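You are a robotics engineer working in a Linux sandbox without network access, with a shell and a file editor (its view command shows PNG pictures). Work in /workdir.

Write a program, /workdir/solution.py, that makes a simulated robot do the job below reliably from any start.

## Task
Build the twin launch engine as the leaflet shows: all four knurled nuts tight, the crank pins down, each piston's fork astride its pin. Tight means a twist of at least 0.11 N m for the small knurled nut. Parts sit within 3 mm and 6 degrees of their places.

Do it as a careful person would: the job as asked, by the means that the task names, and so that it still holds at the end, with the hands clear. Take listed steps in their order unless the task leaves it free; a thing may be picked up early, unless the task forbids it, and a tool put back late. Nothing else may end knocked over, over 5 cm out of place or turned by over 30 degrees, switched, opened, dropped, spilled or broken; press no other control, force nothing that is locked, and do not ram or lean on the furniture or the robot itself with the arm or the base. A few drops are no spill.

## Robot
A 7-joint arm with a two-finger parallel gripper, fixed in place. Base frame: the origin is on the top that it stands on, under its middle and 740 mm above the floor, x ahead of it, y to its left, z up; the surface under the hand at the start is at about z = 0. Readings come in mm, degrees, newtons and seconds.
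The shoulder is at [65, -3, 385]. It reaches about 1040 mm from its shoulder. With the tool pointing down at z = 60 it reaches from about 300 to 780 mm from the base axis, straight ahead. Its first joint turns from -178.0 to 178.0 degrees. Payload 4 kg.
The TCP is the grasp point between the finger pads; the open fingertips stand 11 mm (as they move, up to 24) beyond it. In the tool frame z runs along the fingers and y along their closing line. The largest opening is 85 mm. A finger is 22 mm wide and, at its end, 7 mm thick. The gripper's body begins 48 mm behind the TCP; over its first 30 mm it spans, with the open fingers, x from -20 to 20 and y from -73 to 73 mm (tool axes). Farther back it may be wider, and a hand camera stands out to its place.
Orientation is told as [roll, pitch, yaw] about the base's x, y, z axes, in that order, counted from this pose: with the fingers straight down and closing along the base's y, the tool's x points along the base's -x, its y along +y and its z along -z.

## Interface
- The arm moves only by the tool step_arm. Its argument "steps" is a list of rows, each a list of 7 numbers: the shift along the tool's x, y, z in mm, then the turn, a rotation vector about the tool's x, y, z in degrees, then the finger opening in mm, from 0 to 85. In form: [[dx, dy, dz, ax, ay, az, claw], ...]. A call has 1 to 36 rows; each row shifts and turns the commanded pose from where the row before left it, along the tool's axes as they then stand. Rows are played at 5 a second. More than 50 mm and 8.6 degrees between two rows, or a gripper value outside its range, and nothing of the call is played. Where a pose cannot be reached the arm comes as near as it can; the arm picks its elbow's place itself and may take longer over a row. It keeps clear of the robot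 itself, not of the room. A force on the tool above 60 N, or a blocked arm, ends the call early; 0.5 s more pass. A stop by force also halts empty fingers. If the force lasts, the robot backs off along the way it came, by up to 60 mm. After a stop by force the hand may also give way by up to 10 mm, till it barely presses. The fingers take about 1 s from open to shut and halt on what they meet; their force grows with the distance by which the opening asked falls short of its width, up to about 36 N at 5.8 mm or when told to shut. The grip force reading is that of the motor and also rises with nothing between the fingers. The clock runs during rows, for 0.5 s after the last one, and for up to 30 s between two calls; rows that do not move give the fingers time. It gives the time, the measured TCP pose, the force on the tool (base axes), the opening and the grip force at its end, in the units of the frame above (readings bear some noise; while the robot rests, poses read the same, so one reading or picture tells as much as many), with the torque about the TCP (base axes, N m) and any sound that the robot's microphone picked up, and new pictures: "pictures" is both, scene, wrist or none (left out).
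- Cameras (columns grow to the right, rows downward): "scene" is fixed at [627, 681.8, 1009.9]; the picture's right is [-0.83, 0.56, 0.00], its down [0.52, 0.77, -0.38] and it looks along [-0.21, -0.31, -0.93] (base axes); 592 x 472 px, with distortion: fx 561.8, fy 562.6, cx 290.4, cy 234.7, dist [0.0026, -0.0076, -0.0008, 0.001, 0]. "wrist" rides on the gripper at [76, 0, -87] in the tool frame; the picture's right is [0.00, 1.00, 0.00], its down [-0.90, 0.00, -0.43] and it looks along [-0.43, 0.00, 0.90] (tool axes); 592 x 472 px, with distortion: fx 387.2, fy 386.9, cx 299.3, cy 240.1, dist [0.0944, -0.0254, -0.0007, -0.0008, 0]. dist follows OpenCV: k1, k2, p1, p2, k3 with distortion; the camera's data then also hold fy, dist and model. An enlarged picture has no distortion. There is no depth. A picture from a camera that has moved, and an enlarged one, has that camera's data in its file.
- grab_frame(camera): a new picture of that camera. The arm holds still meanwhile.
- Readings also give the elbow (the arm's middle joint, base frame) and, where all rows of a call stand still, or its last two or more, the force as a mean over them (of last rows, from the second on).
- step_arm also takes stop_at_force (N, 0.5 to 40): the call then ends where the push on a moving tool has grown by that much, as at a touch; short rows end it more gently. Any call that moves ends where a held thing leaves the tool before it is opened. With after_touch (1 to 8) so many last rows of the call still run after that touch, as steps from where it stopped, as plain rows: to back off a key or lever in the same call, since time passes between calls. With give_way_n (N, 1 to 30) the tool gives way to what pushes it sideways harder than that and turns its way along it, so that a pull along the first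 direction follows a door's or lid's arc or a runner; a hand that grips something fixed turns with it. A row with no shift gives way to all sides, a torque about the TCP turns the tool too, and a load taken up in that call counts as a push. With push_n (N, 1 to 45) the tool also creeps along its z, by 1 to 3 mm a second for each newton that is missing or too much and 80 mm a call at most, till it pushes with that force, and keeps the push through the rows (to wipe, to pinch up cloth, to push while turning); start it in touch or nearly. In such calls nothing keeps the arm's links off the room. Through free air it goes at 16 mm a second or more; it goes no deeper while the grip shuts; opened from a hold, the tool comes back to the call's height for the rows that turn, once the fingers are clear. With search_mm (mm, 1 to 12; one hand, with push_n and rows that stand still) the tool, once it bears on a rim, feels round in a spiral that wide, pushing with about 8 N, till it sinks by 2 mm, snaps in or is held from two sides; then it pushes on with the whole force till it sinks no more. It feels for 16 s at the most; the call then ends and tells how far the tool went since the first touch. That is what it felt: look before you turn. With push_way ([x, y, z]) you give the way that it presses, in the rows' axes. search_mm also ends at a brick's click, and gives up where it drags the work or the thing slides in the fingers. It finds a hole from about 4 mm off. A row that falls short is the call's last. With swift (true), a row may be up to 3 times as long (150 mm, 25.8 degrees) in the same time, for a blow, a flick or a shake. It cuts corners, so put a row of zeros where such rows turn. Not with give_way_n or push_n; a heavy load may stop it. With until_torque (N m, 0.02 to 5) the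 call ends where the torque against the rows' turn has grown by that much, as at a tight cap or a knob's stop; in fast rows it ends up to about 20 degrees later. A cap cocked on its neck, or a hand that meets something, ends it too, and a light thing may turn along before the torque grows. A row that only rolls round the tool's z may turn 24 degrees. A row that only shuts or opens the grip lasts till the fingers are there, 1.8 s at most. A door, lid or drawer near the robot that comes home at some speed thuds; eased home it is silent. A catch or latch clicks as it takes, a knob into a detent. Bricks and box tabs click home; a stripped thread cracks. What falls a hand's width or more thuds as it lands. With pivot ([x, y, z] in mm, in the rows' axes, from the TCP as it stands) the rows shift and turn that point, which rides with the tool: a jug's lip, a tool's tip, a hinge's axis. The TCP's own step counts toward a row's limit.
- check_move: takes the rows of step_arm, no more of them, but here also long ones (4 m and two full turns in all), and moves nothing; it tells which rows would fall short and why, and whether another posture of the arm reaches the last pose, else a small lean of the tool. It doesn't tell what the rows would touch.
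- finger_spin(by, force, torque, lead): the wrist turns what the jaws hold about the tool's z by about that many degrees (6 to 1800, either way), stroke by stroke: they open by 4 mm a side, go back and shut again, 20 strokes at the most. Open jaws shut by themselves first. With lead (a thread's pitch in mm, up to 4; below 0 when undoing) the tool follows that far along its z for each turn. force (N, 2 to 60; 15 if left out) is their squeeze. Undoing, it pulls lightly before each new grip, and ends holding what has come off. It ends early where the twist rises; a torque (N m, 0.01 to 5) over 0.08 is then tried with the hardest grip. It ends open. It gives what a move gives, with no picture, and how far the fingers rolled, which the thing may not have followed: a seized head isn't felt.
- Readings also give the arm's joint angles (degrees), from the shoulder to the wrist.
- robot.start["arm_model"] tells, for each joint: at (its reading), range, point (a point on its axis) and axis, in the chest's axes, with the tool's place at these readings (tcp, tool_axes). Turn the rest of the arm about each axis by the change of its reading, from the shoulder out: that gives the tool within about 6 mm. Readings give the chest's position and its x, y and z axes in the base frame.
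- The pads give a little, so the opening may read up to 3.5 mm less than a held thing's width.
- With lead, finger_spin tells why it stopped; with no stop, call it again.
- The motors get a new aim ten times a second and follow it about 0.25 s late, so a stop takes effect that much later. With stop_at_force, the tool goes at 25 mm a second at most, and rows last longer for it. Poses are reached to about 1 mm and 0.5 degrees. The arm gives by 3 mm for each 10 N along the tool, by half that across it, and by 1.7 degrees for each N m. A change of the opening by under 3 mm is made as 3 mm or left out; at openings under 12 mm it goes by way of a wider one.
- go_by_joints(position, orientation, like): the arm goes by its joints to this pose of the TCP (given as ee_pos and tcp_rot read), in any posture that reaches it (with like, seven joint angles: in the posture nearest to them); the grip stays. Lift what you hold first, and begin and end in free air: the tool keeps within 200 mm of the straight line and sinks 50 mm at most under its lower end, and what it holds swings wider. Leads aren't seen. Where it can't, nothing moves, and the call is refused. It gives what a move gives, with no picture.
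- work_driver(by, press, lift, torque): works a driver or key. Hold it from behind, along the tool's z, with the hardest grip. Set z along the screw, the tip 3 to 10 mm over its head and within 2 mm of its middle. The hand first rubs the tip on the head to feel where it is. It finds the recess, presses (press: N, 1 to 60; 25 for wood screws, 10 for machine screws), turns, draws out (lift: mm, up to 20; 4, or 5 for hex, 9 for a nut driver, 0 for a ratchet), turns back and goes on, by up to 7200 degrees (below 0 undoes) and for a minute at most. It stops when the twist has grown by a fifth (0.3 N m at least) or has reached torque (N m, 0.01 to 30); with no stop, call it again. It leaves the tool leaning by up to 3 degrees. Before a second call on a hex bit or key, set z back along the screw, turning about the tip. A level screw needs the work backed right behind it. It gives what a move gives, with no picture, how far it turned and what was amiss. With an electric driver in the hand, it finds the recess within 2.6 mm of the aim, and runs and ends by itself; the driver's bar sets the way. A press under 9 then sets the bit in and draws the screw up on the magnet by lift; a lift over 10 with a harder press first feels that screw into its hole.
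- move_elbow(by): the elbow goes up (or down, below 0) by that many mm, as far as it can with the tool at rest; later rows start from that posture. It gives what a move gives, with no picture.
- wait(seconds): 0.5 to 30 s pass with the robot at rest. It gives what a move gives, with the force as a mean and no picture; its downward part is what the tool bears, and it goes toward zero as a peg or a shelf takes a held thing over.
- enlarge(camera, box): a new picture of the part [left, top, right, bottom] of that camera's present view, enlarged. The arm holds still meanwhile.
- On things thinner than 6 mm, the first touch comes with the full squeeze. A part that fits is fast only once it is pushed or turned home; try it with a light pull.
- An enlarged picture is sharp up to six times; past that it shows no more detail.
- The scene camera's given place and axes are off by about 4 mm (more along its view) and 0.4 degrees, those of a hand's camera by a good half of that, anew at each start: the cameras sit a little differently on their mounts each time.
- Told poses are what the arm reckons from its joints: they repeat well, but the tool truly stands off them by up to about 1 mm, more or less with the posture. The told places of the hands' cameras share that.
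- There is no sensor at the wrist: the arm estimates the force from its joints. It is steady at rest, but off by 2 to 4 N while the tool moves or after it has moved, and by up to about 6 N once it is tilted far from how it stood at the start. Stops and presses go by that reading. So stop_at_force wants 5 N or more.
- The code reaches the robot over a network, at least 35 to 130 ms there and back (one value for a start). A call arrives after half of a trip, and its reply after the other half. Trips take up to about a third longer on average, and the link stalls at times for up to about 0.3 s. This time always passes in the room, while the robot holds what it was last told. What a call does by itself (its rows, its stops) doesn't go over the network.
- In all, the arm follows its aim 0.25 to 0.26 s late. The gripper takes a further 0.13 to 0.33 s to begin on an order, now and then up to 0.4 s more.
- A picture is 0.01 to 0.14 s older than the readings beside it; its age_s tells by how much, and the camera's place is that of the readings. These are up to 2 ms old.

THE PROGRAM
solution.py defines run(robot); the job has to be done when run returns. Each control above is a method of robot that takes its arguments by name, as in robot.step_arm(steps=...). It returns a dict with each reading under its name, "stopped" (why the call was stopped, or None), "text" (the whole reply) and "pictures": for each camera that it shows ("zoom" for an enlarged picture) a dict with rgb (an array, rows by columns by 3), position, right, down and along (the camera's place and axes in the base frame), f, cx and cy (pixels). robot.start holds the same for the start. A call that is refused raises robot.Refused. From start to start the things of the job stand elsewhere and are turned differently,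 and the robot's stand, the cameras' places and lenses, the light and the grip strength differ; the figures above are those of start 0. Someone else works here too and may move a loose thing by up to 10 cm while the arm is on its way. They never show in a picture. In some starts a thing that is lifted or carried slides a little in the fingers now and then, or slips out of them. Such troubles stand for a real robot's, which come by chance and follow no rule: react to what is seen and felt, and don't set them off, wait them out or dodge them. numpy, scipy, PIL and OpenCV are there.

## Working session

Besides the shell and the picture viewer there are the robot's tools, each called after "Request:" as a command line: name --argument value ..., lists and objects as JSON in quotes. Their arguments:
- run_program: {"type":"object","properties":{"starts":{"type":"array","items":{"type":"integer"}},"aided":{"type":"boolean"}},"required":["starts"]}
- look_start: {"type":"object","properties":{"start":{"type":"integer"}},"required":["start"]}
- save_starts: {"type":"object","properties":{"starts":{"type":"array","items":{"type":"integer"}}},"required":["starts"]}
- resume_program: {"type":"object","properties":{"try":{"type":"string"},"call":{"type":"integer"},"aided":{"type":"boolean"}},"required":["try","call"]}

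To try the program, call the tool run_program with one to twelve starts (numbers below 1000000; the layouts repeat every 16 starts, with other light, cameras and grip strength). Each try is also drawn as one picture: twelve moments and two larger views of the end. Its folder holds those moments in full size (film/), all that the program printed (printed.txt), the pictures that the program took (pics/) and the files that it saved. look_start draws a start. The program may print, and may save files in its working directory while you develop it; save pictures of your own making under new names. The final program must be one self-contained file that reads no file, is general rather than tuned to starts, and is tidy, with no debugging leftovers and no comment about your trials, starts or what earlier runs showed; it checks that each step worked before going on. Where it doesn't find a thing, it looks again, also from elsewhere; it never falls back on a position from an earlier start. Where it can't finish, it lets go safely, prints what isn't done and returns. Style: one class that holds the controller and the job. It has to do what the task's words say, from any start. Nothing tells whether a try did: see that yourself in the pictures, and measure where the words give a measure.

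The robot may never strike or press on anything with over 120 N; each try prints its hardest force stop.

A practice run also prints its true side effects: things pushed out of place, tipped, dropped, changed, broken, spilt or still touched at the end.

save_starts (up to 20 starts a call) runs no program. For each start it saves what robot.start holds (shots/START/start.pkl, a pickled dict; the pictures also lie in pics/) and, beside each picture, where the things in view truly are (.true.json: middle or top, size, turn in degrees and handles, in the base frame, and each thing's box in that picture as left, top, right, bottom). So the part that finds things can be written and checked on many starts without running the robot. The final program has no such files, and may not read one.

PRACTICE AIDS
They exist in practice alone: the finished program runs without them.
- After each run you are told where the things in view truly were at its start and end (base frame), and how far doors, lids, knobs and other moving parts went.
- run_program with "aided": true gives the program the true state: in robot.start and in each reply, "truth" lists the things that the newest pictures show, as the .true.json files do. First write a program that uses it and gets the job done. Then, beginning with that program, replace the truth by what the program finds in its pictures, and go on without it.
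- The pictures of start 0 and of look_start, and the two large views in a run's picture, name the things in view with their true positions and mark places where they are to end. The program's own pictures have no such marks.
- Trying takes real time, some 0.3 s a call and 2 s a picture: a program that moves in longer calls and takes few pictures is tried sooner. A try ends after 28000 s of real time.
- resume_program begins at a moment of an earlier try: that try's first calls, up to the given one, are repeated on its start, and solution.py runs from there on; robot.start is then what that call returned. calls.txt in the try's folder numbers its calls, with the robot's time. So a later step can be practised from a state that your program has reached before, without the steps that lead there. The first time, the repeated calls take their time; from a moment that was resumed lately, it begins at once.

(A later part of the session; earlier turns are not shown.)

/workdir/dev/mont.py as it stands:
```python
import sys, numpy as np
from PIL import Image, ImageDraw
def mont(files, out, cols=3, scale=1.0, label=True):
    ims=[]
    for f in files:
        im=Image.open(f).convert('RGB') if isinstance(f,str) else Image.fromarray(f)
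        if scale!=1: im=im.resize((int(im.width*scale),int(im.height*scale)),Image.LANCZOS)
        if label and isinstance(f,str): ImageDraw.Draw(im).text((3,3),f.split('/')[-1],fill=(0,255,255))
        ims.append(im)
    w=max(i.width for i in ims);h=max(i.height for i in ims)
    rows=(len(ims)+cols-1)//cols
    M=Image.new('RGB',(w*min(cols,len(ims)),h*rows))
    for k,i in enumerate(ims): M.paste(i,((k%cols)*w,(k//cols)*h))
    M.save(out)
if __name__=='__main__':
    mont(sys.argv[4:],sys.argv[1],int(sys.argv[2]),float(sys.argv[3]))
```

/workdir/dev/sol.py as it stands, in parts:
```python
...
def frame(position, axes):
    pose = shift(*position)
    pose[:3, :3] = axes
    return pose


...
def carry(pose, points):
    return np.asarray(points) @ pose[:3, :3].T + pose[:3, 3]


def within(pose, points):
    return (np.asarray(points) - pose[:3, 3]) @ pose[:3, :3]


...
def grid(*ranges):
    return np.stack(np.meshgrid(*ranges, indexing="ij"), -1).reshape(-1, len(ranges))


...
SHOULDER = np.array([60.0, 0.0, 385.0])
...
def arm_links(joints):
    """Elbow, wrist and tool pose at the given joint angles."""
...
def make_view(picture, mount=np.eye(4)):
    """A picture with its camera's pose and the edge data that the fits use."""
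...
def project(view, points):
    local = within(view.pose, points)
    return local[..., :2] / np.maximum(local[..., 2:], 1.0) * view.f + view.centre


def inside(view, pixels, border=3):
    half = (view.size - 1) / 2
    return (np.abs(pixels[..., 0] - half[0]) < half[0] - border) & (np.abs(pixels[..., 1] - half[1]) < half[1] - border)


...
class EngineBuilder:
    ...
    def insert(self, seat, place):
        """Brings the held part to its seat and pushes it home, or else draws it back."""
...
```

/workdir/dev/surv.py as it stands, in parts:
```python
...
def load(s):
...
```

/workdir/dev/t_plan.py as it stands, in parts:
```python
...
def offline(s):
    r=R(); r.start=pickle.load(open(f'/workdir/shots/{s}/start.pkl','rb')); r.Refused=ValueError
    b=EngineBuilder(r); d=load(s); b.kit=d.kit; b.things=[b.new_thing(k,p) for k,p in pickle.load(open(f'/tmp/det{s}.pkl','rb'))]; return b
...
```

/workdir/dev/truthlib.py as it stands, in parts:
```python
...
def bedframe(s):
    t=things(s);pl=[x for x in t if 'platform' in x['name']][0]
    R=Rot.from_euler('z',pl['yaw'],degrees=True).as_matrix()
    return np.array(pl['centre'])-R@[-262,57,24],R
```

```bash
cd /workdir; sed -n 1,270p src/70_job.py
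```

```text
    # ------------------------------------------------------------ planning grips

    def standoff(self, thing, tool):
        """How far the tool backs off along itself till its fingertips are clear of a part."""
        return fingertip(20) + 12 - within(tool, carry(thing.pose, thing.shape.edges))[:, 2].min()

    def rate_pick(self, thing, tool, width):
        """The cost and the opening for taking a part at a tool pose, or None."""
        closed = hand_shape(round(width))
        least = self.hand_room(tool, width, thing)
        if least < 0.6 or distance(thing.shape, within(thing.pose, carry(tool, closed.probes))).min() < -0.9:
            return None
        reached = self.posture(tool)
        back = self.standoff(thing, tool)
        if not reached or not postures(tool @ shift(0, 0, -back)) or not postures(shift(0, 0, 25) @ tool):
            return None
        options = []
        for spare in (12, 7, 4):
            opening = min(width + spare, FULL_OPENING)
            room = least
            for step in np.linspace(0, back, 2 + int(back / 12)):
                if room > 0.5:
                    room = min(room, self.hand_room(tool @ shift(0, 0, -step), opening))
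            if room > 0.5:
                options.append((reached[0] + 2.5 / room, opening))
                if room > min(least, spare / 2) - 1:
                    break
        return min(options, default=None)

    def fitting(self, thing, seat, grasp, width):
        """The cost and the part's pose on the engine for the handiest way to fit what is so held, or None."""
        options = []
        back = -self.way_to(seat) * (seat.entries[0] + 12)
        poses = shift(0, 0, seat.proud) @ seat.pose @ PARTS[seat.kind].alike
        tools = self.bed.pose @ poses @ inverse(grasp)
        tilts = np.degrees(np.arccos(np.clip(-tools[:, 2, 2], -1, 1)))
        for number in np.flatnonzero(tilts < min(tilts.min() + 5, 95)):
            tool = tools[number]
            reached = self.posture(tool)
            if reached and postures(shift(*back) @ tool):
                room = self.hand_room(tool, min(width + 6, FULL_OPENING), thing)
                for clear in (shift(*back / 2) @ tool, shift(*back) @ tool, tool @ shift(0, 0, -20)):
                    if room > 0.5:
                        room = min(room, self.hand_room(clear, width + 3, thing))
                if room > 0.5:
                    options.append((reached[0] + tilts[number] / 25 + 1.5 / room + abs(reached[1][6]) / 200,
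                                    poses[number]))
        return min(options, key=lambda option: option[0], default=None)

    def restings(self, kind, grasp, width):
        """Ways to set down what is so held: costs, and tool poses over the origin of a level top."""
        hand, options = hand_shape(round(min(width + 6, FULL_OPENING))), []
        for tool in [FINGERS_DOWN @ turn(Y, tilt) for tilt in range(-65, 66, 5)]:
            points = carry(tool @ grasp, SHAPES[kind].edges)
            tool = shift(*-points.mean(0)[:2], -points[:, 2].min()) @ tool
            drop = max(0, 1.2 - (carry(tool, hand.probes)[:, 2] - hand.room).min())
            lean = lean_of(kind, tool @ grasp)
            options += [(cost + 1.5 * abs(lean - wanted) / spare + drop / 2 + angle_between(tool[:3, 2], -Z) / 60,
                         shift(0, 0, drop) @ tool)
                        for wanted, spare, cost in PARTS[kind].rests if abs(lean - wanted) <= spare and drop < 4]
        return sorted(options, key=lambda option: option[0])

    def eased(self, thing, grip, tool, trials):
        """The room and the pose that random trials find near a cramped grip, which may end a little askew."""
        contact, tip, random = carry(tool, grip.contact), fingertip(grip.width), np.random.default_rng(0)
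        axis, best = thing.pose[:3, 2], Record(room=-np.inf, tool=tool, width=grip.width, askew=0)
        for size in np.r_[0, np.geomspace(1, 0.15, trials)]:
            twist, (dx, dz) = random.normal(0, 9 * size, 3), random.normal(0, 2 * size, 2)
            trial = shift(*contact) @ turn(twist, 1) @ shift(*-contact) @ best.tool @ shift(dx, 0, dz)
            x, _, z = within(trial, contact)
            askew = (abs(90 - angle_between(trial[:3, 1], axis)) if PARTS[thing.kind].round
                     else angle_between(trial[:3, 1], tool[:3, 1]))
            if abs(x) < 9 and grip.contact[2] - 3 < z < min(grip.contact[2] + 3, tip - 1.5) and askew * grip.width < 170:
                room = min(reach_left(trial) / 5, self.hand_room(trial, min(grip.width + 5, FULL_OPENING))) - askew / 25
                if room > best.room:
                    best = Record(room=room, tool=trial, width=grip.width, askew=askew)
        return best

    def plan(self, thing, seat):
        """The best grip on a part: one that can fit it, or else one that can set it down more handily."""
        part = PARTS[thing.kind]
        tools = thing.pose @ part.alike[:, None] @ np.array([grip.pose for grip in part.grips])
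        tilts = np.degrees(np.arccos(np.clip(-tools[..., 2, 2], -1, 1)))
        priors = tilts / 30 + 3 * np.abs(tools[..., 2, 1]) + [grip.cost for grip in part.grips]
        choices = [Record(prior=priors[alike, number], number=number, grip=part.grips[number], tool=tools[alike, number])
                   for alike, number in np.argwhere((tilts < 68) & (reach_left(tools) > 0))]
        choices.sort(key=lambda choice: choice.prior)
        for direct in (True, False):
            sequels, found = {}, []
            for choice in choices:
                grip, number = choice.grip, choice.number
                if choice.prior > min([plan.cost - 1 for plan in found] + [20]) or len(found) > 40:
                    break
                if sequels.get(number, True) is None:
                    continue
                if not hasattr(choice, "rated"):
                    choice.rated = self.rate_pick(thing, choice.tool, grip.width)
                if choice.rated and number not in sequels:
                    grasp = inverse(grip.pose)
                    sequels[number] = (self.fitting(thing, seat, grasp, grip.width) if direct else
                                       next(iter(self.restings(thing.kind, grasp, grip.width)), None))
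                if choice.rated and sequels[number]:
                    found.append(Record(cost=choice.prior + choice.rated[0] + sequels[number][0], tool=choice.tool,
                                        width=grip.width, opening=choice.rated[1], direct=direct))
            if found:
                return min(found, key=lambda plan: plan.cost)
        roomiest = sorted(choices[::1 + len(choices) // 400], key=lambda c: -self.eased(thing, c.grip, c.tool, 0).room)
        for plan in sorted((self.eased(thing, c.grip, c.tool, 500) for c in roomiest[:6]), key=lambda plan: -plan.room):
            rated = self.rate_pick(thing, plan.tool, plan.width)
            if rated:
                plan.cost, plan.opening, plan.direct = *rated, False
                return plan
        return None

    # ------------------------------------------------------------ taking and letting go

    def reach(self, goal):
        if not self.travel(goal):
            raise InterruptedError("the arm found no free way")

    def grip(self, thing, tool, width, opening):
        """Shuts the fingers on a part, at a tool pose that a last look corrects."""
        grip = inverse(thing.pose) @ tool
        back = shift(0, 0, -self.standoff(thing, tool))
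        self.set_claw(opening)
        self.reach(tool @ back)
        view = self.snap_thing(thing, 6)
        seen = judge([view], thing.shape, thing.pose, self.others(thing), self.wood, leeway((3, 3, 0.01), 0.01), COARSE)
        log("  pre", seen.score, seen.colour, seen.pose[:3, 3] - thing.pose[:3, 3])
        if seen.worth < 0.17 or length(seen.pose[:3, 3] - thing.pose[:3, 3]) > 3:
            self.lose(thing, "is no longer where it was")
        goal = seen.pose @ grip @ inverse(view.tool) @ self.tool
        if self.move(goal, 5, stop_at_force=12):
            self.set_claw(0)
            self.width = width
            log("  closed", self.opening, width, self.reply["finger_force"])
            if self.grip_holds():
                self.held, self.grasp = thing, inverse(grip)
                return
            self.set_claw(opening)
        self.move(goal @ back)
        raise InterruptedError(f"the fingers did not get hold of the {thing.kind}")

    def lift(self):
        """Lifts the held part clear of the holder or the place that it stood in."""
        thing = self.held
        stowed = self.room(carry(shift(0, 0, 12) @ thing.pose, thing.shape.points)).min() < 2
        if not self.move(shift(0, 0, 22 + 10 * stowed) @ self.aim, 3, stop_at_force=25):
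            raise InterruptedError(f"the {thing.kind} is caught on something")
        self.look_in_hand()

    def look_in_hand(self):
        """Measures how the held part sits in the fingers, where it may have slid. Tells whether it could."""
        thing = self.held
        view = self.snap_thing(thing, 8)
        pads, tip = leeway((3, 0.3, 3), (0.6, 8, 0.6), view.tool[:3, :3]), shift(0, 0, fingertip(self.width) - 4)
        slides = sorted(grid([0, -5, 5], [0, 5, 10], [0, -8, 8, -20, 20]), key=lambda slide: length(slide / (5, 5, 8)))
        best = None
        for x, z, angle in slides:
            start = view.tool @ tip @ shift(x, 0, z) @ turn(Y, angle) @ inverse(tip) @ self.grasp
            found = judge([view], thing.shape, start, self.others(thing), self.wood, pads, COARSE)
            best = found if best is None or found.worth > 1.1 * best.worth else best
            if best.worth > 0.42:
                break
        grasp = inverse(view.tool) @ best.pose
        log("  hand", self.opening, best.score, best.colour, (x, z, angle), grasp[:3, 3] - self.grasp[:3, 3], turn_vector(grasp[:3, :3] @ self.grasp[:3, :3].T))
        if best.worth > 0.2:
            self.grasp = grasp
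        thing.pose = view.tool @ self.grasp
        return best.worth > 0.2

    def let_go(self):
        """Opens the fingers and backs away from the part."""
        thing, self.held = self.held, None
        thing.pose = self.tool @ self.grasp
        spare = next((s for s in (14, 10) if self.hand_room(self.tool, min(self.width + s, FULL_OPENING), thing) > 1), 6)
        self.set_claw(self.width + spare)
        self.move(self.aim @ shift(0, 0, -self.standoff(thing, self.aim)), 8)

    def parking(self):
        """A tool pose for setting the held part down on a free piece of the board, or None."""
        thing, radius = self.held, self.held.shape.radius
        places = carry(self.kit, grid(np.arange(-340, 341, 15), np.arange(-160, 91, 15), [BOARD_TOP]))
        edge = -solid_distance(box("", 370, (-190, 120), 500), within(self.kit, places))
        free = np.min([edge] + [distance(t.shape, within(t.pose, places + height * Z))
                                for t in self.others(thing) if t.kind != "board" for height in (5, 40)], 0)
        costs = (60 / np.maximum(free - 0.8 * radius, 1) + np.abs(length(places[:, :2] - SHOULDER[:2]) - 480) / 150
                 + length(places - self.tool[:3, 3]) / 600)
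        restings = self.restings(thing.kind, self.grasp, self.width)[:3]
        options = [(costs[place] + cost, shift(*places[place]) @ turn(Z, yaw) @ resting)
                   for place in np.argsort(costs)[:60:3] for cost, resting in restings for yaw in range(0, 360, 30)]
        rated = []
        for cost, tool in sorted(options, key=lambda option: option[0]):
            reached = self.posture(tool)
            if (reached and self.room(carry(tool @ self.grasp, thing.shape.points) + 4 * Z).min() > 3
                    and min(self.hand_room(tool @ shift(0, 0, -back), min(self.width + 8, FULL_OPENING)) for back in (0, 20, 40)) > 0.5):
                rated.append((cost + reached[0], tool))
            if len(rated) > 12:
                break
        return min(rated, key=lambda option: option[0], default=(0, None))[1]

    def set_down(self):
        """Puts the held part on a free piece of the board."""
        tool, before, edges = self.parking(), self.grasp, self.held.shape.edges
        log("  park", tool is not None and within(self.kit, tool[:3, 3]), tool is not None and lean_of(self.held.kind, tool @ self.grasp))
        if tool is None:
            raise InterruptedError(f"there is no room to set the {self.held.kind} down")
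        self.reach(shift(0, 0, 25) @ tool)
        self.look_in_hand()
        sunk = carry(tool @ before, edges)[:, 2].min() - carry(tool @ self.grasp, edges)[:, 2].min()
        if self.move(shift(0, 0, sunk + 4) @ tool, 6, stop_at_force=8):
            self.move(shift(0, 0, sunk) @ tool, 1, stop_at_force=6)
        self.let_go()

    # ------------------------------------------------------------ fitting

    def way_to(self, seat):
        return self.bed.pose[:3, :3] @ seat.way

    def engine_shape(self, things):
        """One shape, in the engine's frame, for some of the things that make up the engine."""
        return make_shape([Record(**{**vars(solid), "pose": inverse(self.bed.pose) @ thing.pose @ solid.pose})
                           for thing in things for solid in thing.shape.solids + thing.shape.holes], 1.3)

    def find_engine(self):
        """Measures anew where the bed, which is loose on the board, stands."""
        views, points = [], carry(self.bed.pose, self.bed.shape.points)
        for _ in range(3):
            if self.look_at(points, 300, views, self.bed):
                views.append(self.snap_thing(self.bed, 15))
        level = leeway((10, 10, 0.01), (0.01, 0.01, 4))
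        found = max((fit(views, self.bed.shape, shift(*offset) @ self.bed.pose, self.others(self.bed), level, (6, *COARSE))
                     for offset in grid([-8, 0, 8], [-8, 0, 8], [0])), key=lambda result: result.score)
        log("  engine", found.score, within(self.kit, found.pose[:3, 3]), turn_vector(found.pose[:3, :3] @ self.kit[:3, :3].T))
        if found.score < 0.25:
            raise InterruptedError("the engine bed could not be measured")
        pose = shift(*found.pose[:3, 3]) @ turn(Z, np.degrees(np.arctan2(found.pose[1, 0], found.pose[0, 0])))
        for thing in self.things:
            if thing.seat:
                thing.pose = pose @ inverse(self.bed.pose) @ thing.pose
        self.bed.pose, self.engine_lost = pose, False

    def sight_engine(self, seat):
        """The engine's pose, going by the parts around a seat as the camera now sees them."""
        engine, guides = self.bed.pose, [thing for kind in seat.guides for thing in self.fitted(kind)]
        view = self.snap(carry(engine @ shift(*seat.pose[:2, 3], seat.mouth), grid([-55, 55], [-45, 45], [-25, 0])))
        others = [thing for thing in self.things if not any(thing is guide for guide in guides)]
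        found = fit([view], self.engine_shape(guides), engine, others, leeway((2, 2, 0.005), 0.01), (3, *FINE))
        log("  guide", found.score, found.extent, within(engine, found.pose[:3, 3]))
        if found.score < 0.22 or length(found.pose[:2, 3] - engine[:2, 3]) > 2.5:
            self.engine_lost = True
            raise InterruptedError("the engine is not where it was")
        return found.pose

    def line_up(self, seat, place):
        """The tool pose that puts the held part on its seat, going by what the camera sees of both."""
        if not self.look_in_hand():
            raise InterruptedError(f"it cannot be seen how the {seat.kind} is held")
        pose = self.sight_engine(seat) @ place
        if PARTS[seat.kind].round:
            pose = nearest_alike(seat.kind, pose, self.held.pose)
        elif seat.kind == "crank":
            _, y, z = self.held.pose[:3, 2] @ pose[:3, :3]
            pose = pose @ turn(X, np.degrees(np.arctan2(-y, z)))
        return pose @ inverse(self.held.pose) @ self.tool

    def push(self, goal, way, depth, stride):
        """Pushes the held part on till it is depth before its place. Tells how far before its place it is."""
        for force in (7, 12):
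```

```bash
cd /workdir; sed -n 270,510p src/70_job.py; cat dev/fake.py dev/ov.py dev/t_all.py
```

```text
        for force in (7, 12):
            if self.move(shift(*-way * depth) @ goal, stride, stop_at_force=force):
                break
            log("  stop", within(goal, self.tool[:3, 3]), self.reply["ft_force"])
            if (goal[:3, 3] - self.tool[:3, 3]) @ way < max(depth, 0) + 1:
                break
        return (goal[:3, 3] - self.tool[:3, 3]) @ way

    def slide_on(self, seat, place, feel):
        """Takes the held part past its guides, feeling for them if need be. Tells whether it went home."""
        way, goal = self.way_to(seat), self.line_up(seat, place)
        for entry in seat.entries:
            if self.push(goal, way, entry + 3, 4) > entry + 6:
                return False
            goal = self.line_up(seat, place)
            self.move(shift(*-way * (entry + 2)) @ goal, 2, stop_at_force=12)
            past = max(entry - 6, 1)
            if self.push(goal, way, past, 1.2) > past + 2.5:
                if not feel:
                    return False
                self.call("step_arm", steps=[[0] * 7] * 3, push_n=8, search_mm=3, push_way=(way @ self.tool[:3, :3]).tolist())
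                self.aim = self.tool
                goal = shift(*way * ((goal[:3, 3] - self.tool[:3, 3]) @ way)) @ self.tool
        self.push(goal, way, 2, 2.5)
        short = self.push(goal, way, -3, 1)
        log("  home", seat.kind, short, within(goal, self.tool[:3, 3]), self.reply["ft_force"])
        return short < np.clip(entry / 3, 3.5, 6)

    def insert(self, seat, place):
        """Brings the held part to its seat and pushes it home, or else draws it back."""
        way, home = self.way_to(seat), False
        self.reach(shift(*-way * (seat.entries[0] + 12)) @ self.bed.pose @ place @ inverse(self.grasp))
        start = self.aim[:3, 3]
        self.former.append(self.new_thing(seat.kind, self.bed.pose @ place))
        try:
            home = self.slide_on(seat, place, self.held.failures > 1)
        finally:
            if self.held and not home:
                self.move(shift(*way * ((start - self.aim[:3, 3]) @ way)) @ self.aim, 3, stop_at_force=25)
        if not home:
            raise InterruptedError(f"the {seat.kind} did not go home")

    def sight(self, thing):
        """A fit of a part close to the hand, which also tells where it is in the tool's frame."""
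        view = self.snap_thing(thing, 7)
        found = judge([view], thing.shape, thing.pose, self.others(thing), self.wood, leeway(2, 3), COARSE)
        found.in_tool = inverse(view.tool) @ found.pose
        return found

    def turn_nut(self, angle, strokes):
        """Turns the nut between the fingers in strokes, following its thread."""
        rows = angle // 24
        stroke = ([[0, 0, 0, 0, 0, 0, 0]] + [[0, 0, 0.1 * (row % 2), 0, 0, 24, 0] for row in range(rows)]
                  + [[0, 0, 0, 0, 0, 0, self.claw]] + [[0, 0, 0, 0, 0, -24, self.claw]] * rows)
        if not self.call("step_arm", steps=stroke * strokes)["stopped"]:
            self.aim = self.aim @ shift(0, 0, 0.1 * (rows // 2) * strokes)

    def tighten(self, nut, seat):
        """Runs a nut down its stud with the tool on the stud's axis, and tightens it."""
        hold = shift(0, 0, fingertip(17) - 1)
        tools = [shift(*nut.pose[:3, 3] + 18 * Z) @ hold @ turn(Z, yaw) @ FINGERS_DOWN for yaw in range(0, 360, 15)]
        upright = min(tools, key=lambda tool: abs(postures(tool)[0][1][6] - 96) if postures(tool) else np.inf)
        self.set_claw(26)
        self.reach(upright)
        tight = False
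        for _ in range(16):
            seen = self.sight(nut)
            height = seen.pose[2, 3] - seat.pose[2, 3]
            log("  nut", seen.score, height, seen.in_tool[:3, 3], self.reply["ft_force"])
            if seen.worth < 0.17:
                self.move(shift(0, 0, 18) @ self.aim)
                self.lose(nut, "is no longer on its stud")
            nut.pose = seen.pose
            if tight:
                break
            self.move(hold @ frame(carry(self.tool, seen.in_tool[:3, 3]), upright[:3, :3]), 5, stop_at_force=10)
            if height > 1.6:
                self.turn_nut(192, 2)
            else:
                tight = "twist" in str(self.call("finger_spin", by=800, lead=PITCH, torque=0.12)["stopped"])
                self.aim = self.tool
                if tight:
                    self.turn_nut(72, 1)
            nut.pose[2, 3] = self.tool[2, 3] - hold[2, 3]
        self.move(shift(0, 0, 18) @ self.aim)
        if not tight or height > 2:
            raise InterruptedError("the nut did not get tight")
        nut.pose = self.bed.pose @ seat.pose

    def true_crank(self):
        """Slides and rolls the crank by its sleeve till it lies centred with its pins down."""
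        crank, seat = self.fitted("crank")[0], SEATS[0]
        for _ in range(6):
            self.set_claw(FULL_OPENING)
            views = self.close_views(crank)
            engine = fit(views, self.bed.shape, self.bed.pose, self.others(self.bed), leeway((2, 2, 0.005), 0.01)).pose
            bearings = leeway((3, 0.01, 0.01), (20, 0.01, 0.01), engine[:3, :3])
            found = max((fit(views, crank.shape, engine @ seat.pose @ turn(X, roll), self.others(crank), bearings, COARSE)
                         for roll in range(0, 360, 30)), key=lambda result: result.score)
            place = inverse(engine @ seat.pose) @ found.pose
            crank.pose = self.bed.pose @ seat.pose @ place
            slid, roll = place[0, 3], np.degrees(np.arctan2(place[2, 1], place[1, 1]))
            log("  crank", found.score, slid, roll)
            if found.score < 0.25:
                break
            if abs(slid) < 1 and abs(roll) < 3:
                return
            half = np.clip(roll / 2, -30, 30)
            poses = [[self.bed.pose @ seat.pose @ shift(x, 0, 0) @ turn(X, lean) @ turn(Z, yaw) @ FINGERS_DOWN
                      @ shift(0, 0, 4 - fingertip(20)) for x, lean in ((slid, half), (0, -half))] for yaw in (0, 180)]
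            poses = [pair for pair in poses if all(map(self.posture, pair))]
            if not poses:
                break
            first, last = min(poses, key=lambda pair: self.posture(pair[0])[0])
            self.grip(crank, first, 19.8, 32)
            pivot, steps = shift(0, 0, fingertip(20) - 4), 1 + int(abs(half) / 3)
            start = self.aim @ pivot
            for share in np.linspace(0, 1, steps + 1)[1:]:
                axis = self.bed.pose[:3, 0]
                self.move(frame(start[:3, 3] - share * slid * axis, (turn(axis, -2 * half * share) @ start)[:3, :3])
                          @ inverse(pivot), 10)
            self.let_go()
        raise InterruptedError("the crank could not be set with its pins down")

    # ------------------------------------------------------------ the job

    def fetch(self, seat):
        """Picks up a part for a seat. Tells whether the grip is meant to fit it."""
        if not self.loose(seat.kind) or self.last_seen is not None:
            self.look_for_missing()
        if not self.loose(seat.kind):
            raise InterruptedError(f"no {seat.kind} was found")
        thing = min(self.loose(seat.kind), key=lambda t: (t.failures, length(t.pose[:3, 3] - self.kit[:3, 3])))
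        self.set_claw(FULL_OPENING)
        self.inspect(thing)
        plan = self.plan(thing, seat)
        log("plan", plan and (plan.cost, plan.direct, plan.width, plan.opening, angle_between(plan.tool[:3, 2], -Z)))
        thing.failures += 1
        if plan is None:
            raise InterruptedError(f"the {thing.kind} cannot be gripped where it lies")
        self.grip(thing, plan.tool, plan.width, plan.opening)
        thing.failures = 0
        self.lift()
        return plan.direct

    def sits(self, thing, place, views):
        """Whether the pictures show a part at its place, and not just near it."""
        there, near = (judge(views, thing.shape, start, self.others(thing), self.wood, leeway(2, 3), reaches)
                       for start, reaches in ((place, FINE), (thing.pose, COARSE)))
        best = there if there.worth > 0.88 * near.worth else near
        off, askew = misfit(thing.kind, best.pose, place)
        log("  sits", best.worth, best.colour, best.pose[:3, 3] - place[:3, 3], off, askew, there.worth, near.worth, best.extent)
        return best.worth > 0.2 and off < 3.5 and (askew < 6 or thing.kind == "crank")

    def fit_part(self, seat):
        """Puts a part on a seat, or at least sets it down so that it can be gripped more handily."""
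        if not self.held and not self.fetch(seat):
            return self.set_down()
        thing, place = self.held, shift(0, 0, seat.proud) @ seat.pose
        thing.failures += 1
        chosen = self.fitting(thing, seat, self.grasp, self.width) if thing.failures < 4 else None
        if chosen is None:
            thing.failures = 0
            return self.set_down()
        self.insert(seat, chosen[1])
        self.let_go()
        thing.failures = 0
        view = self.snap_thing(thing, 7)
        if not self.sits(thing, self.sight_engine(seat) @ place, [view]):
            self.set_claw(FULL_OPENING)
            if not self.sits(thing, self.bed.pose @ place, self.close_views(thing)):
                raise InterruptedError(f"the {seat.kind} does not sit right")
        thing.seat, thing.pose = seat, self.bed.pose @ place

    def step(self, seat):
        """Works at a step of the leaflet. Tells whether it is done."""
        if self.engine_lost:
            self.find_engine()
        if not self.on_seat(seat):
            self.fit_part(seat)
        thing = self.on_seat(seat)
        if thing and seat.kind == "nut":
            self.tighten(thing, seat)
        if thing and seat.kind in ("crank", "wheel"):
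            self.true_crank()
        return thing is not None

    def on_seat(self, seat):
        return next((thing for thing in self.things if thing.seat is seat), None)

    def attempt(self, action, *arguments):
        """Tries an action once. Tells whether it ran through and did not say that it is unfinished."""
        try:
            return action(*arguments) is not False
        except (InterruptedError, self.robot.Refused) as trouble:
            log("TROUBLE", trouble)
            self.trouble = str(trouble)
            return False

    def persist(self, times, action, *arguments):
        return any(self.attempt(action, *arguments) for _ in range(times))

    def misplaced(self):
        """The fitted parts that a last look from three sides does not show on their seats."""
        views, points = [], np.vstack([carry(t.pose, t.shape.points) for t in self.things if t.seat])
        self.set_claw(FULL_OPENING)
        for _ in range(3):
            if self.look_at(points, 330, views):
                self.call("wait", seconds=0.5)
                views.append(self.snap(points))
        engine = fit(views, self.bed.shape, self.bed.pose, self.others(self.bed), leeway((2, 2, 0.005), 0.3), COARSE).pose
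        return [t.kind for t in self.things if t.seat and not self.sits(t, engine @ t.seat.pose, views)]

    def stand_back(self):
        """Lets go of what is still held, on the board if it can, and takes the hand clear."""
        if self.held and not self.persist(3, lambda: self.set_down() if self.held else None):
            self.move(shift(0, 0, -self.aim[2, 3]) @ self.aim, 5, stop_at_force=6)
            self.let_go()
        self.move(self.raised(self.aim, 400))

    def build(self):
        """Does the whole job, and prints what is not done."""
        undone = list(SEATS)
        if self.persist(3, self.find_kit) and self.persist(3, self.survey):
            while undone and self.persist(12, self.step, undone[0]):
                undone.pop(0)
        if undone:
            print(f"Not done, because {self.trouble}:", ", ".join(seat.kind for seat in undone))
        else:
            self.attempt(lambda: print("Out of place at the last look:", ", ".join(self.misplaced()) or "nothing"))
        self.persist(2, self.stand_back)


def run(robot):
    EngineBuilder(robot).build()
from ov import *
import sol
sol.log=lambda *a: print(*map(sol._fmt,a))
class Fake:
    class Refused(Exception): pass
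    def __init__(self, tool, joints=None, opening=85):
        self.tool=tool; self.q=postures(tool)[0][1] if joints is None else np.array(joints); self.o=opening; self.start=self.reply(); self.trace=[]
    def reply(self):
        return {'ee_pos':self.tool[:3,3].tolist(),'tcp_rot':Rotation.from_matrix((self.tool@FINGERS_DOWN)[:3,:3]).as_euler('xyz',degrees=True).tolist(),'joint angles':list(self.q),'opening':self.o,'stopped':None,'text':'','finger_force':0}
    def step_arm(self,steps,**k):
        for r in steps: self.tool=self.tool@shift(*r[:3])@turn(np.array(r[3:6]),1)
        p=postures(self.tool)
        if p: self.q=min((q for _,q in p),key=lambda q:length(q-self.q))
        self.trace.append(('step',self.tool[:3,3].round())); return self.reply()
    def go_by_joints(self,position,orientation,like):
        self.tool=frame(position,Rotation.from_euler('xyz',orientation,degrees=True).as_matrix())@FINGERS_DOWN; self.q=np.array(like); self.trace.append(('swing',self.tool[:3,3].round(),self.q.round())); return self.reply()
    def wait(self,seconds): return self.reply()
def builder(state,tool=None,**k):
    b=EngineBuilder(Fake(shift(400,0,350)@FINGERS_DOWN if tool is None else tool,**k)); s=pickle.load(open(state,'rb')); sol._restore(b,s); b.aim=b.tool; return b
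import sys, json, glob, pickle; sys.path.insert(0,'/workdir/dev')
from mont import mont
from sol import *
np.set_printoptions(precision=2, suppress=True, linewidth=200)
def thing(kind,pose): return Record(kind=kind,shape=SHAPES[kind],pose=pose)
def draw(v, things, up=1, blockers=(), col=(255,0,255)):
    im=cv2.resize(v.rgb,None,fx=up,fy=up,interpolation=cv2.INTER_CUBIC)
    for t in things:
        p,w,s=outline(t.shape,within(t.pose,v.pose[:3,3])); p=carry(t.pose,p[0][s[0]])
        p=p[within(v.pose,p)[:,2]>5]
        if len(blockers): p=p[~blocked(v,p,[b for b in blockers if b is not t])]
        q=project(v,p); q=q[inside(v,q,0)]
        q=np.round((q+.5)*up-.5).astype(int); im[q[:,1],q[:,0]]=col
    return im
def crop(v,im,point,half,up=1):
    c=(project(v,np.asarray(point,float))+.5)*up; return cv2.getRectSubPix(im,(2*half,2*half),tuple(map(float,c)))
def loadpic(run,n):
    f=glob.glob(f'{run}/pics/{n:03d}_zoom.png')[0]; d=json.load(open(f[:-4]+'.json')); d['rgb']=cv2.imread(f)[...,::-1].copy(); return d
import sys; sys.path.insert(0,'/workdir/dev')
from surv import *
from fake import Fake
import sol
sol.log=lambda *a: None
def offline(s, detect=True):
    b=EngineBuilder(Fake(shift(400,0,350)@FINGERS_DOWN)); d=load(s); b.kit=d.kit; b.mount=d.mount; b.wood=wood_colour(d.far,d.kit)
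    if detect:
        b.things=[b.new_thing(t.kind,t.pose) for t in d.things]; b.bed=b.things[1]; b.search(d.far)
        pickle.dump([(t.kind,t.pose) for t in b.things if t.kind!='cloth'],open(f'/tmp/det{s}.pkl','wb'))
    else:
        b.things=[b.new_thing(k,p) for k,p in pickle.load(open(f'/tmp/det{s}.pkl','rb'))]; b.bed=b.things[1]
    return b,d
if __name__=='__main__':
  for s in map(int,sys.argv[2:]):
    t0=time.time(); b,d=offline(s, sys.argv[1]=='det'); out='L%d %.0fs missing %s: '%(s,time.time()-t0,b.missing())
    p,R=bedframe(s); T=[(t['name'],within(frame(p,R),np.array(t['centre'],float))) for t in things(s)]
    NM=dict(crank='crank',keep='keep',wheel='wheel',cylinder='lagged',head='head')
    for t in b.loose():
        if t.kind in NM:
            m=within(b.kit,carry(t.pose,t.shape.middle)); e=min([m-q for n,q in T if NM[t.kind] in n],key=length)
            if length(e)>3: out+='[ERR %s %s] '%(t.kind,e.round())
    for seat in SEATS:
        if not b.loose(seat.kind): continue
        t=min(b.loose(seat.kind),key=lambda t:length(t.pose[:3,3]-b.kit[:3,3])); t0=time.time()
        lv=squared(t.kind,t.pose)
        if lv is not None: t.pose=lv
        p=b.plan(t,seat)
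        if p is None or not p.direct or p.cost>5 or time.time()-t0>8:
            out+='%s%s l%.0f %s (%.0fs) | '%(seat.kind,within(b.kit,t.pose[:3,3]).round().astype(int).tolist(),lean_of(t.kind,t.pose),p and '%.1f%s w%.0f+%.0f t%.0f'%(p.cost,'' if p.direct else ' PARK',p.width,p.opening-p.width,angle_between(p.tool[:3,2],-Z)),time.time()-t0)
        t.pose=b.kit@seat.pose; t.seat=seat
    print(out,flush=True)
```

```bash
cd /workdir; ls runs | tail -20; ls runs/034_start22 | head -60 | tr '\n' ' '; echo; grep -n TROUBLE runs/034_start22/log.txt | head; tail -40 runs/034_start22/log.txt | cut -c1-220
```

```text
029_start1
030_start1
031_start1
032_start0
032_start10
032_start12
032_start2
032_start4
032_start5
032_start7
032_start8
033_start4
034_start16
034_start19
034_start22
034_start25
034_start27
034_start29
034_start30
034_start31
calls.txt film film.png log.txt pics printed.txt solution.py state_0051.pkl state_0095.pkl state_0134.pkl state_0172.pkl state_0247.pkl state_0258.pkl state_0350.pkl state_0456.pkl state_0492.pkl state_0567.pkl state_0609.pkl state_0644.pkl state_0679.pkl state_0715.pkl state_0751.pkl state_0787.pkl state_0824.pkl state_0836.pkl state_0846.pkl state_0856.pkl state_0865.pkl state_0875.pkl state_0892.pkl state_0893.pkl 
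91:258|379 TROUBLE the nut is no longer where it was
150:456|757 TROUBLE the nut did not get tight
304:836|1273 TROUBLE the arm met something on its way
317:846|1286 TROUBLE the arm met something on its way
330:856|1299 TROUBLE the arm met something on its way
342:865|1313 TROUBLE the arm met something on its way
355:875|1326 TROUBLE the arm met something on its way
376:892|1345 TROUBLE the arm found no free way
379:893|1346 TROUBLE the arm found no free way
382:894|1347 TROUBLE the arm found no free way
875|1326    ! go_by_joints the wrist leant on something, up to 27 N | hardest press of base, trunk or arm so far: 57 N | stops so far: 5 | stopped: the arm was blocked; the commanded pose is now the measured one
875|1326 TROUBLE the arm met something on its way
875|1326 == seat cylinder [24.0 0.00 127.3]
876|1326    ! step_arm the forearm leant on something, up to 17 N | hardest press of base, trunk or arm so far: 57 N | stops so far: 5
877|1328    ! go_by_joints the forearm leant on something, up to 15 N | hardest press of base, trunk or arm so far: 57 N | stops so far: 5
878|1329    ! wait hardest press of base, trunk or arm so far: 57 N | stops so far: 5
880|1331    ! go_by_joints hardest press of base, trunk or arm so far: 57 N | stops so far: 5
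881|1332    ! wait hardest press of base, trunk or arm so far: 57 N | stops so far: 5
882|1333   measure (0.63 0.24 0.63 0.63 0.63 0.63)
882|1333 inspect cylinder 2 [397.9 -98.9 19.36] 90.00 0.63 0.69 (0.08 0.12)
882|1337 plan (4.92 True 37 49 30.28)
883|1338    ! step_arm hardest press of base, trunk or arm so far: 57 N | stops so far: 5
884|1340    ! go_by_joints hardest press of base, trunk or arm so far: 57 N | stops so far: 5
885|1340    ! wait hardest press of base, trunk or arm so far: 57 N | stops so far: 5
886|1341   pre 0.70 0.40 [-1.37 1.20 0.00]
887|1341    ! step_arm the forearm leant on something, up to 5 N | hardest press of base, trunk or arm so far: 57 N | stops so far: 5
888|1342    ! step_arm hardest press of base, trunk or arm so far: 57 N | stops so far: 5
888|1342   closed 36.80 37 42.20
889|1343    ! step_arm hardest press of base, trunk or arm so far: 57 N | stops so far: 5
890|1344    ! wait hardest press of base, trunk or arm so far: 57 N | stops so far: 5
891|1344   hand 36.80 0.70 0.26 (0 0 0) [0.01 0.53 -0.26] [-0.02 0.20 -0.03]
892|1345    ! step_arm the wrist leant on something, up to 14 N | hardest press of base, trunk or arm so far: 57 N | stops so far: 6, the hardest at 60 N | stopped in row 5: the force on the tool passed its limit at 60 N
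892|1345 TROUBLE the arm found no free way
892|1345 == seat cylinder [24.0 0.00 127.3]
893|1346    ! step_arm the wrist leant on something, up to 49 N | hardest press of base, trunk or arm so far: 57 N | stops so far: 7, the hardest at 60 N | stopped in row 3: the arm was blocked (hand on something outside
893|1346 TROUBLE the arm found no free way
893|1346   park [283.7 -92.0 60.9] 0.21
894|1347    ! step_arm the wrist leant on something, up to 44 N | hardest press of base, trunk or arm so far: 57 N | stops so far: 8, the hardest at 60 N | stopped in row 3: the arm was blocked; the commanded pose is now
894|1347 TROUBLE the arm found no free way
894|1347   park [283.7 -92.0 60.9] 0.21
895|1348    ! step_arm the wrist leant on something, up to 38 N | hardest press of base, trunk or arm so far: 57 N | stops so far: 9, the hardest at 60 N | stopped in row 2: the arm was blocked (hand on something outside
895|1348 TROUBLE the arm found no free way
895|1349   park [283.7 -92.0 60.9] 0.21
896|1350    ! step_arm the wrist leant on something, up to 23 N | hardest press of base, trunk or arm so far: 57 N | stops so far: 10, the hardest at 60 N | stopped in row 2: the force on the tool passed its limit at 60 
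896|1350 TROUBLE the arm found no free way
897|1353    ! step_arm the wrist leant on something, up to 7 N | hardest press of base, trunk or arm so far: 57 N | stops so far: 10, the hardest at 60 N | stopped in row 26: the force on the tool changed by as much as w
898|1354    ! step_arm hardest press of base, trunk or arm so far: 57 N | stops so far: 10, the hardest at 60 N
899|1355    ! step_arm hardest press of base, trunk or arm so far: 57 N | stops so far: 10, the hardest at 60 N
900|1356    ! step_arm the forearm leant on something, up to 32 N | hardest press of base, trunk or arm so far: 57 N | stops so far: 11, the hardest at 60 N | stopped in row 5: the arm was blocked; the commanded pose is 
900|1356 END 14
```

Request:
look_start --start 22

```text
time: 0.0
ee_pos: [410.0, 321.9, 317.6]
tcp_rot: [0.0, 0.0, 0.0]
ft_force: [0.0, 0.0, 0.0]
ft_torque: [0.0, 0.0, 0.0]
opening: 85.2
finger_force: 0.1
joint angles: [36.3, 27.4, -9.3, 87.8, 4.7, 65.1, 133.4]
elbow: [219.1, 110.0, 758.8]
chest position: [-0.2, -0.2, 384.9]
chest axes: [[1.0, 0.0, 0.0], [0.0, 1.0, 0.0], [0.0, 0.0, 1.0]]
pictures: runs/035_start22/pics/000_scene.png, runs/035_start22/pics/000_wrist.png
```

View /workdir/runs/035_start22/pics/000_scene.png

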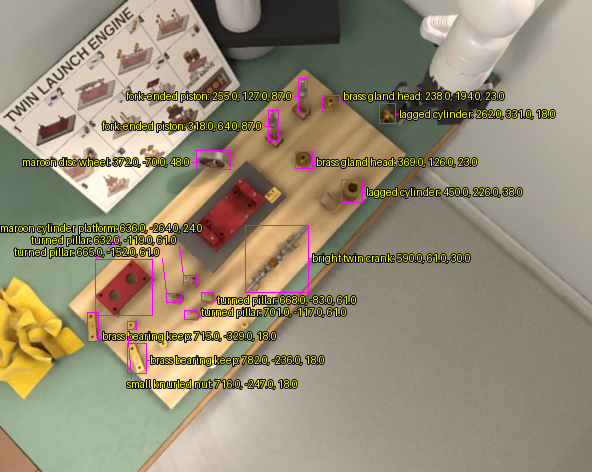

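View /workdir/runs/034_start22/film.png

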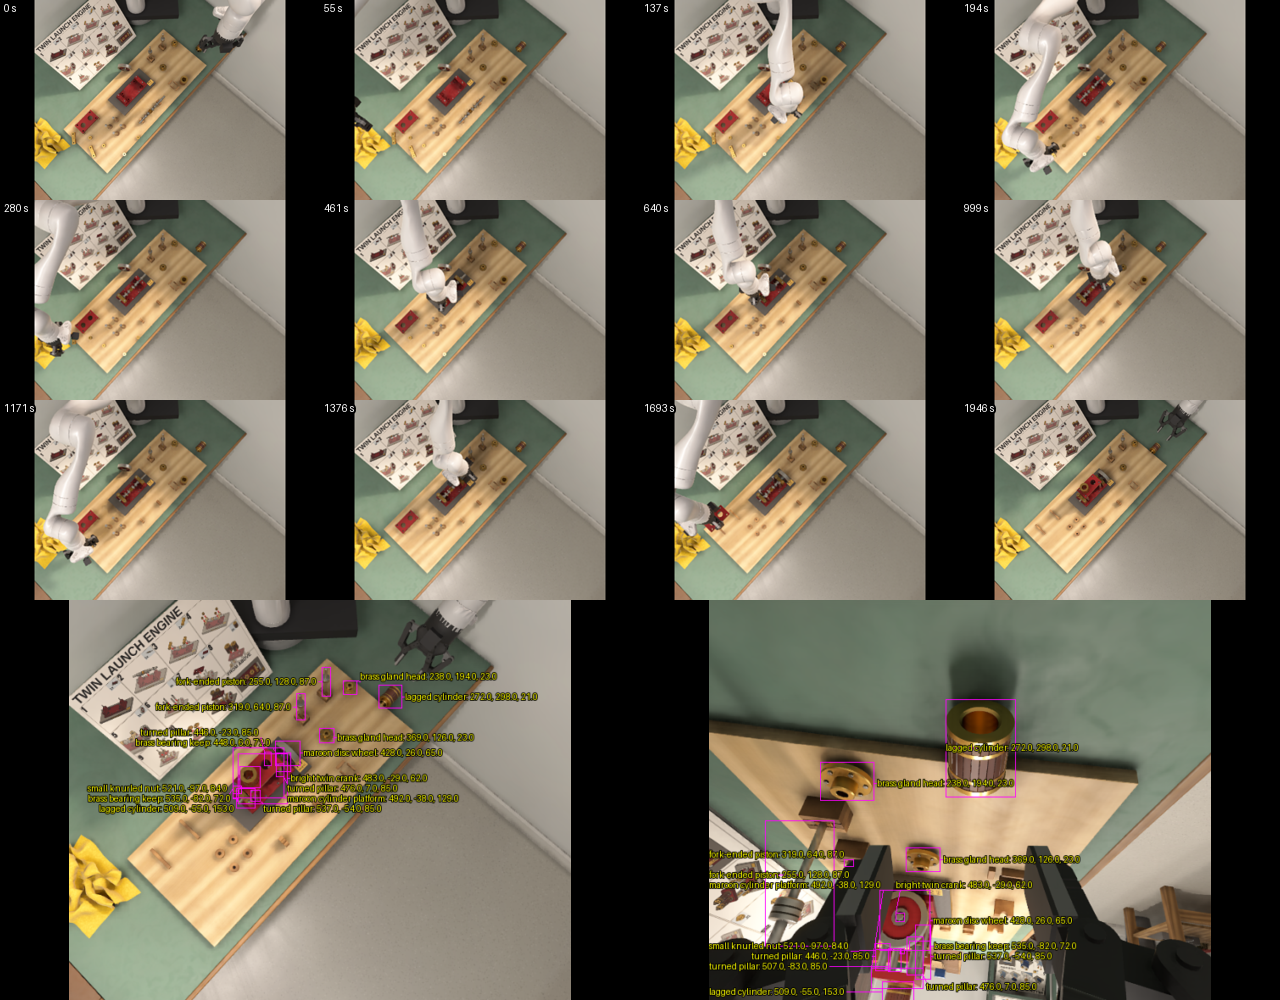

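```bash
cd /workdir; export OMP_NUM_THREADS=1 OPENBLAS_NUM_THREADS=1; cat dev/ortho.py dev/truthlib.py dev/surv.py; sed -n '834,837p;890,901p' runs/034_start22/calls.txt | cut -c1-400
```

```text
import sys; sys.path.insert(0,'/workdir/dev')
from t_all import *
def ortho(views, kit, things, k=1.25):
    xs, ys = np.arange(-480, 480, 1/k), np.arange(230, -240, -1/k)
    P = carry(kit, grid(xs, ys, [20])); best = np.full(len(P), -1e9); out = np.zeros((len(P), 3), np.uint8)
    for v in views:
        px = project(v, P); ok = inside(v, px, 1); w = unit(v.pose[:3,3]-P)[:,2]
        cover = loose_edges(v, [])[1]; q = np.clip(px.round().astype(int), 0, v.size-1); w = w - cover[q[:,1], q[:,0]]
        use = ok & (w > best); best[use] = w[use]; out[use] = v.rgb[q[use,1], q[use,0]]
    im = np.ascontiguousarray(out.reshape(len(xs), len(ys), 3).transpose(1,0,2))
    for t in things:
        if t.kind in PARTS and t.kind not in ('pillar','piston','platform'):
            m = within(kit, carry(t.pose, t.shape.middle)); c = (int((m[0]+480)*k), int((230-m[1])*k))
            cv2.circle(im, c, int(min(t.shape.radius,30)*k+4), (255,0,255), 1); cv2.putText(im, '%s%.0f'%(t.kind[:3], lean_of(t.kind,t.pose)), (c[0]-15,c[1]-int(min(t.shape.radius,30)*k+6)), 0, .4, (0,0,255), 1)
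    return im
if __name__=='__main__':
    ims=[]
    for s in map(int,sys.argv[1:]):
        b,d=offline(s,False); ims.append(ortho(d.far,b.kit,b.things)); cv2.putText(ims[-1],str(s),(5,25),0,.9,(255,255,0),2)
    cv2.imwrite('/tmp/o.png',np.vstack(ims)[...,::-1])
import json, pickle, numpy as np
from scipy.spatial.transform import Rotation as Rot
def things(s): return json.load(open(f'/workdir/shots/{s%16}/pics/000_scene.true.json'))['things']
def bedframe(s):
    t=things(s);pl=[x for x in t if 'platform' in x['name']][0]
    R=Rot.from_euler('z',pl['yaw'],degrees=True).as_matrix()
    return np.array(pl['centre'])-R@[-262,57,24],R
from dims import *
from truthlib import *
import time
def load(s):
    f=sorted(glob.glob(f'/workdir/runs/*_start{s}/survey.pkl'))[-1]; d=pickle.load(open(f,'rb'))
    vs=[]
    for e in d['log']:
        e[0]['rgb']=cv2.imdecode(e[0]['rgb'],1); scene=len(vs) in (0,d["n"][0]-1,len(d["log"])-1)
        v=make_view(e[0],np.eye(4) if scene else d['mount']); v.scene=scene; v.joints=e[3]
        if not scene: v.blockers=[Record(kind='hand',shape=hand_shape(85),pose=v.told@inverse(CAMERA))]
        vs.append(v)
    n0,n1=d['n']
    return Record(near=[v for v in vs[:n0] if not v.scene],far=vs[n0:n1],scene=[v for v in vs if v.scene],kit=d['kit'],mount=d['mount'],things=[thing(k,p) for k,p in d['things']])
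834 1798.8 s step_arm
835 1799.8 s step_arm
836 1802.8 s go_by_joints
837 1804.6 s step_arm
890 1927.8 s wait
891 1927.8 s enlarge
892 1929.7 s step_arm
893 1930.8 s step_arm
894 1932.2 s step_arm
895 1933.6 s step_arm
896 1934.9 s step_arm
897 1940.7 s step_arm
898 1942.3 s step_arm
899 1944.1 s step_arm
900 1945.6 s step_arm
```

```bash
cd /workdir; export OMP_NUM_THREADS=1 OPENBLAS_NUM_THREADS=1; cat > /tmp/w.py <<'E'
import sys; sys.path.insert(0,'/workdir/dev')
from fake import *
for n in (836,846,856,865,875,892,893):
    s=pickle.load(open(f'/workdir/runs/034_start22/state_{n:04d}.pkl','rb'))
    e,w,t=arm_links(s['joints']); print(n,'elbow',within(s['kit'],e),'wrist',within(s['kit'],w),'tcp',within(s['kit'],t[:3,3]), s['joints'])
print(within(s['kit'],SHOULDER))
E
python /tmp/w.py
```

```text
836 elbow [495.14   6.63 661.93] wrist [ 588.13 -141.37  400.47] tcp [433.15 -81.23 139.41] [75.7 48.8 -0.7 97.4 22.1 62.5 -8.8]
846 elbow [528.61   6.48 639.13] wrist [ 625.76 -121.73  368.88] tcp [459.16 -79.33 111.52] [80.6 52.8 -0.7 96.4 24.5 60.5 30.5]
856 elbow [530.5   -1.26 629.07] wrist [ 625.78 -137.75  362.23] tcp [437.78 -96.55 119.85] [80.1 54.5  0.2 93.5 27.4 65.   9.2]
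865 elbow [551.54  22.85 637.36] wrist [ 617.32 -115.47  362.68] tcp [450.68 -48.96 110.49] [85.4 53.1  7.4 98.5 14.9 59.7 -9.5]
875 elbow [525.36  -1.18 633.24] wrist [ 627.44 -138.57  369.39] tcp [462.44 -85.83 112.91] [79.4 53.8 -1.1 93.2 23.  63.4 35.3]
892 elbow [508.16  11.98 659.15] wrist [ 602.81 -113.01  386.51] tcp [446.92 -98.72 119.52] [ 78.2  49.3  -1.9 100.8  30.1  54.7  35.3]
893 elbow [504.99  12.78 661.92] wrist [ 599.9  -112.67  389.59] tcp [440.05 -93.66 125.25] [ 77.8  48.8  -2.1 101.2  30.   56.   36.1]
[332.16 278.49 384.85]
```

```bash
cd /workdir; export OMP_NUM_THREADS=1 OPENBLAS_NUM_THREADS=1; cat > /tmp/w.py <<'E'
import sys; sys.path.insert(0,'/workdir/dev')
from ov import *
from truthlib import *
ims=[]
for s in range(16):
    d=pickle.load(open(f'/workdir/shots/{s}/start.pkl','rb')); p,R=bedframe(s); kit=frame(p*(1,1,0),R)
    k=0.27; xs,ys=np.arange(-850,850,1/k),np.arange(650,-350,-1/k); P=carry(kit,grid(xs,ys,[0]))
    out=np.zeros((len(P),3),np.uint8)
    for c in ('scene',):
        v=make_view(d['pictures'][c]); px=project(v,P); ok=inside(v,px,1); q=px.round().astype(int); out[ok]=v.rgb[q[ok,1],q[ok,0]]
    im=np.ascontiguousarray(out.reshape(len(xs),len(ys),3).transpose(1,0,2))
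    f=lambda x,y:(int((x+850)*k),int((650-y)*k))
    cv2.line(im,f(660,-350),f(660,650),(255,0,255)); sh=within(kit,SHOULDER); cv2.circle(im,f(*sh[:2]),5,(255,0,0),-1); cv2.putText(im,str(s),(5,20),0,.6,(255,255,0),2)
    ims.append(im); print(s,sh.round(),np.degrees(np.arctan2(R[1,0],R[0,0])).round())
cv2.imwrite('/tmp/o.png',np.vstack([np.hstack(ims[i*4:i*4+4]) for i in range(4)])[...,::-1])
E
python /tmp/w.py
```

```text
0 [365. 270. 385.] -180.0
1 [-325.  360.  385.] 90.0
2 [-325.  360.  385.] 90.0
3 [282. 328. 385.] 135.0
4 [382. 328. 385.] 135.0
5 [315. 420. 385.] -180.0
6 [333. 278. 385.] 135.0
7 [282. 278. 385.] 135.0
8 [333. 227. 385.] 135.0
9 [-183.  278.  385.] 45.0
10 [333. 278. 385.] 135.0
11 [365. 270. 385.] -180.0
12 [282. 278. 385.] 135.0
13 [315. 370. 385.] 180.0
14 [333. 278. 385.] 135.0
15 [282. 278. 385.] 135.0
```

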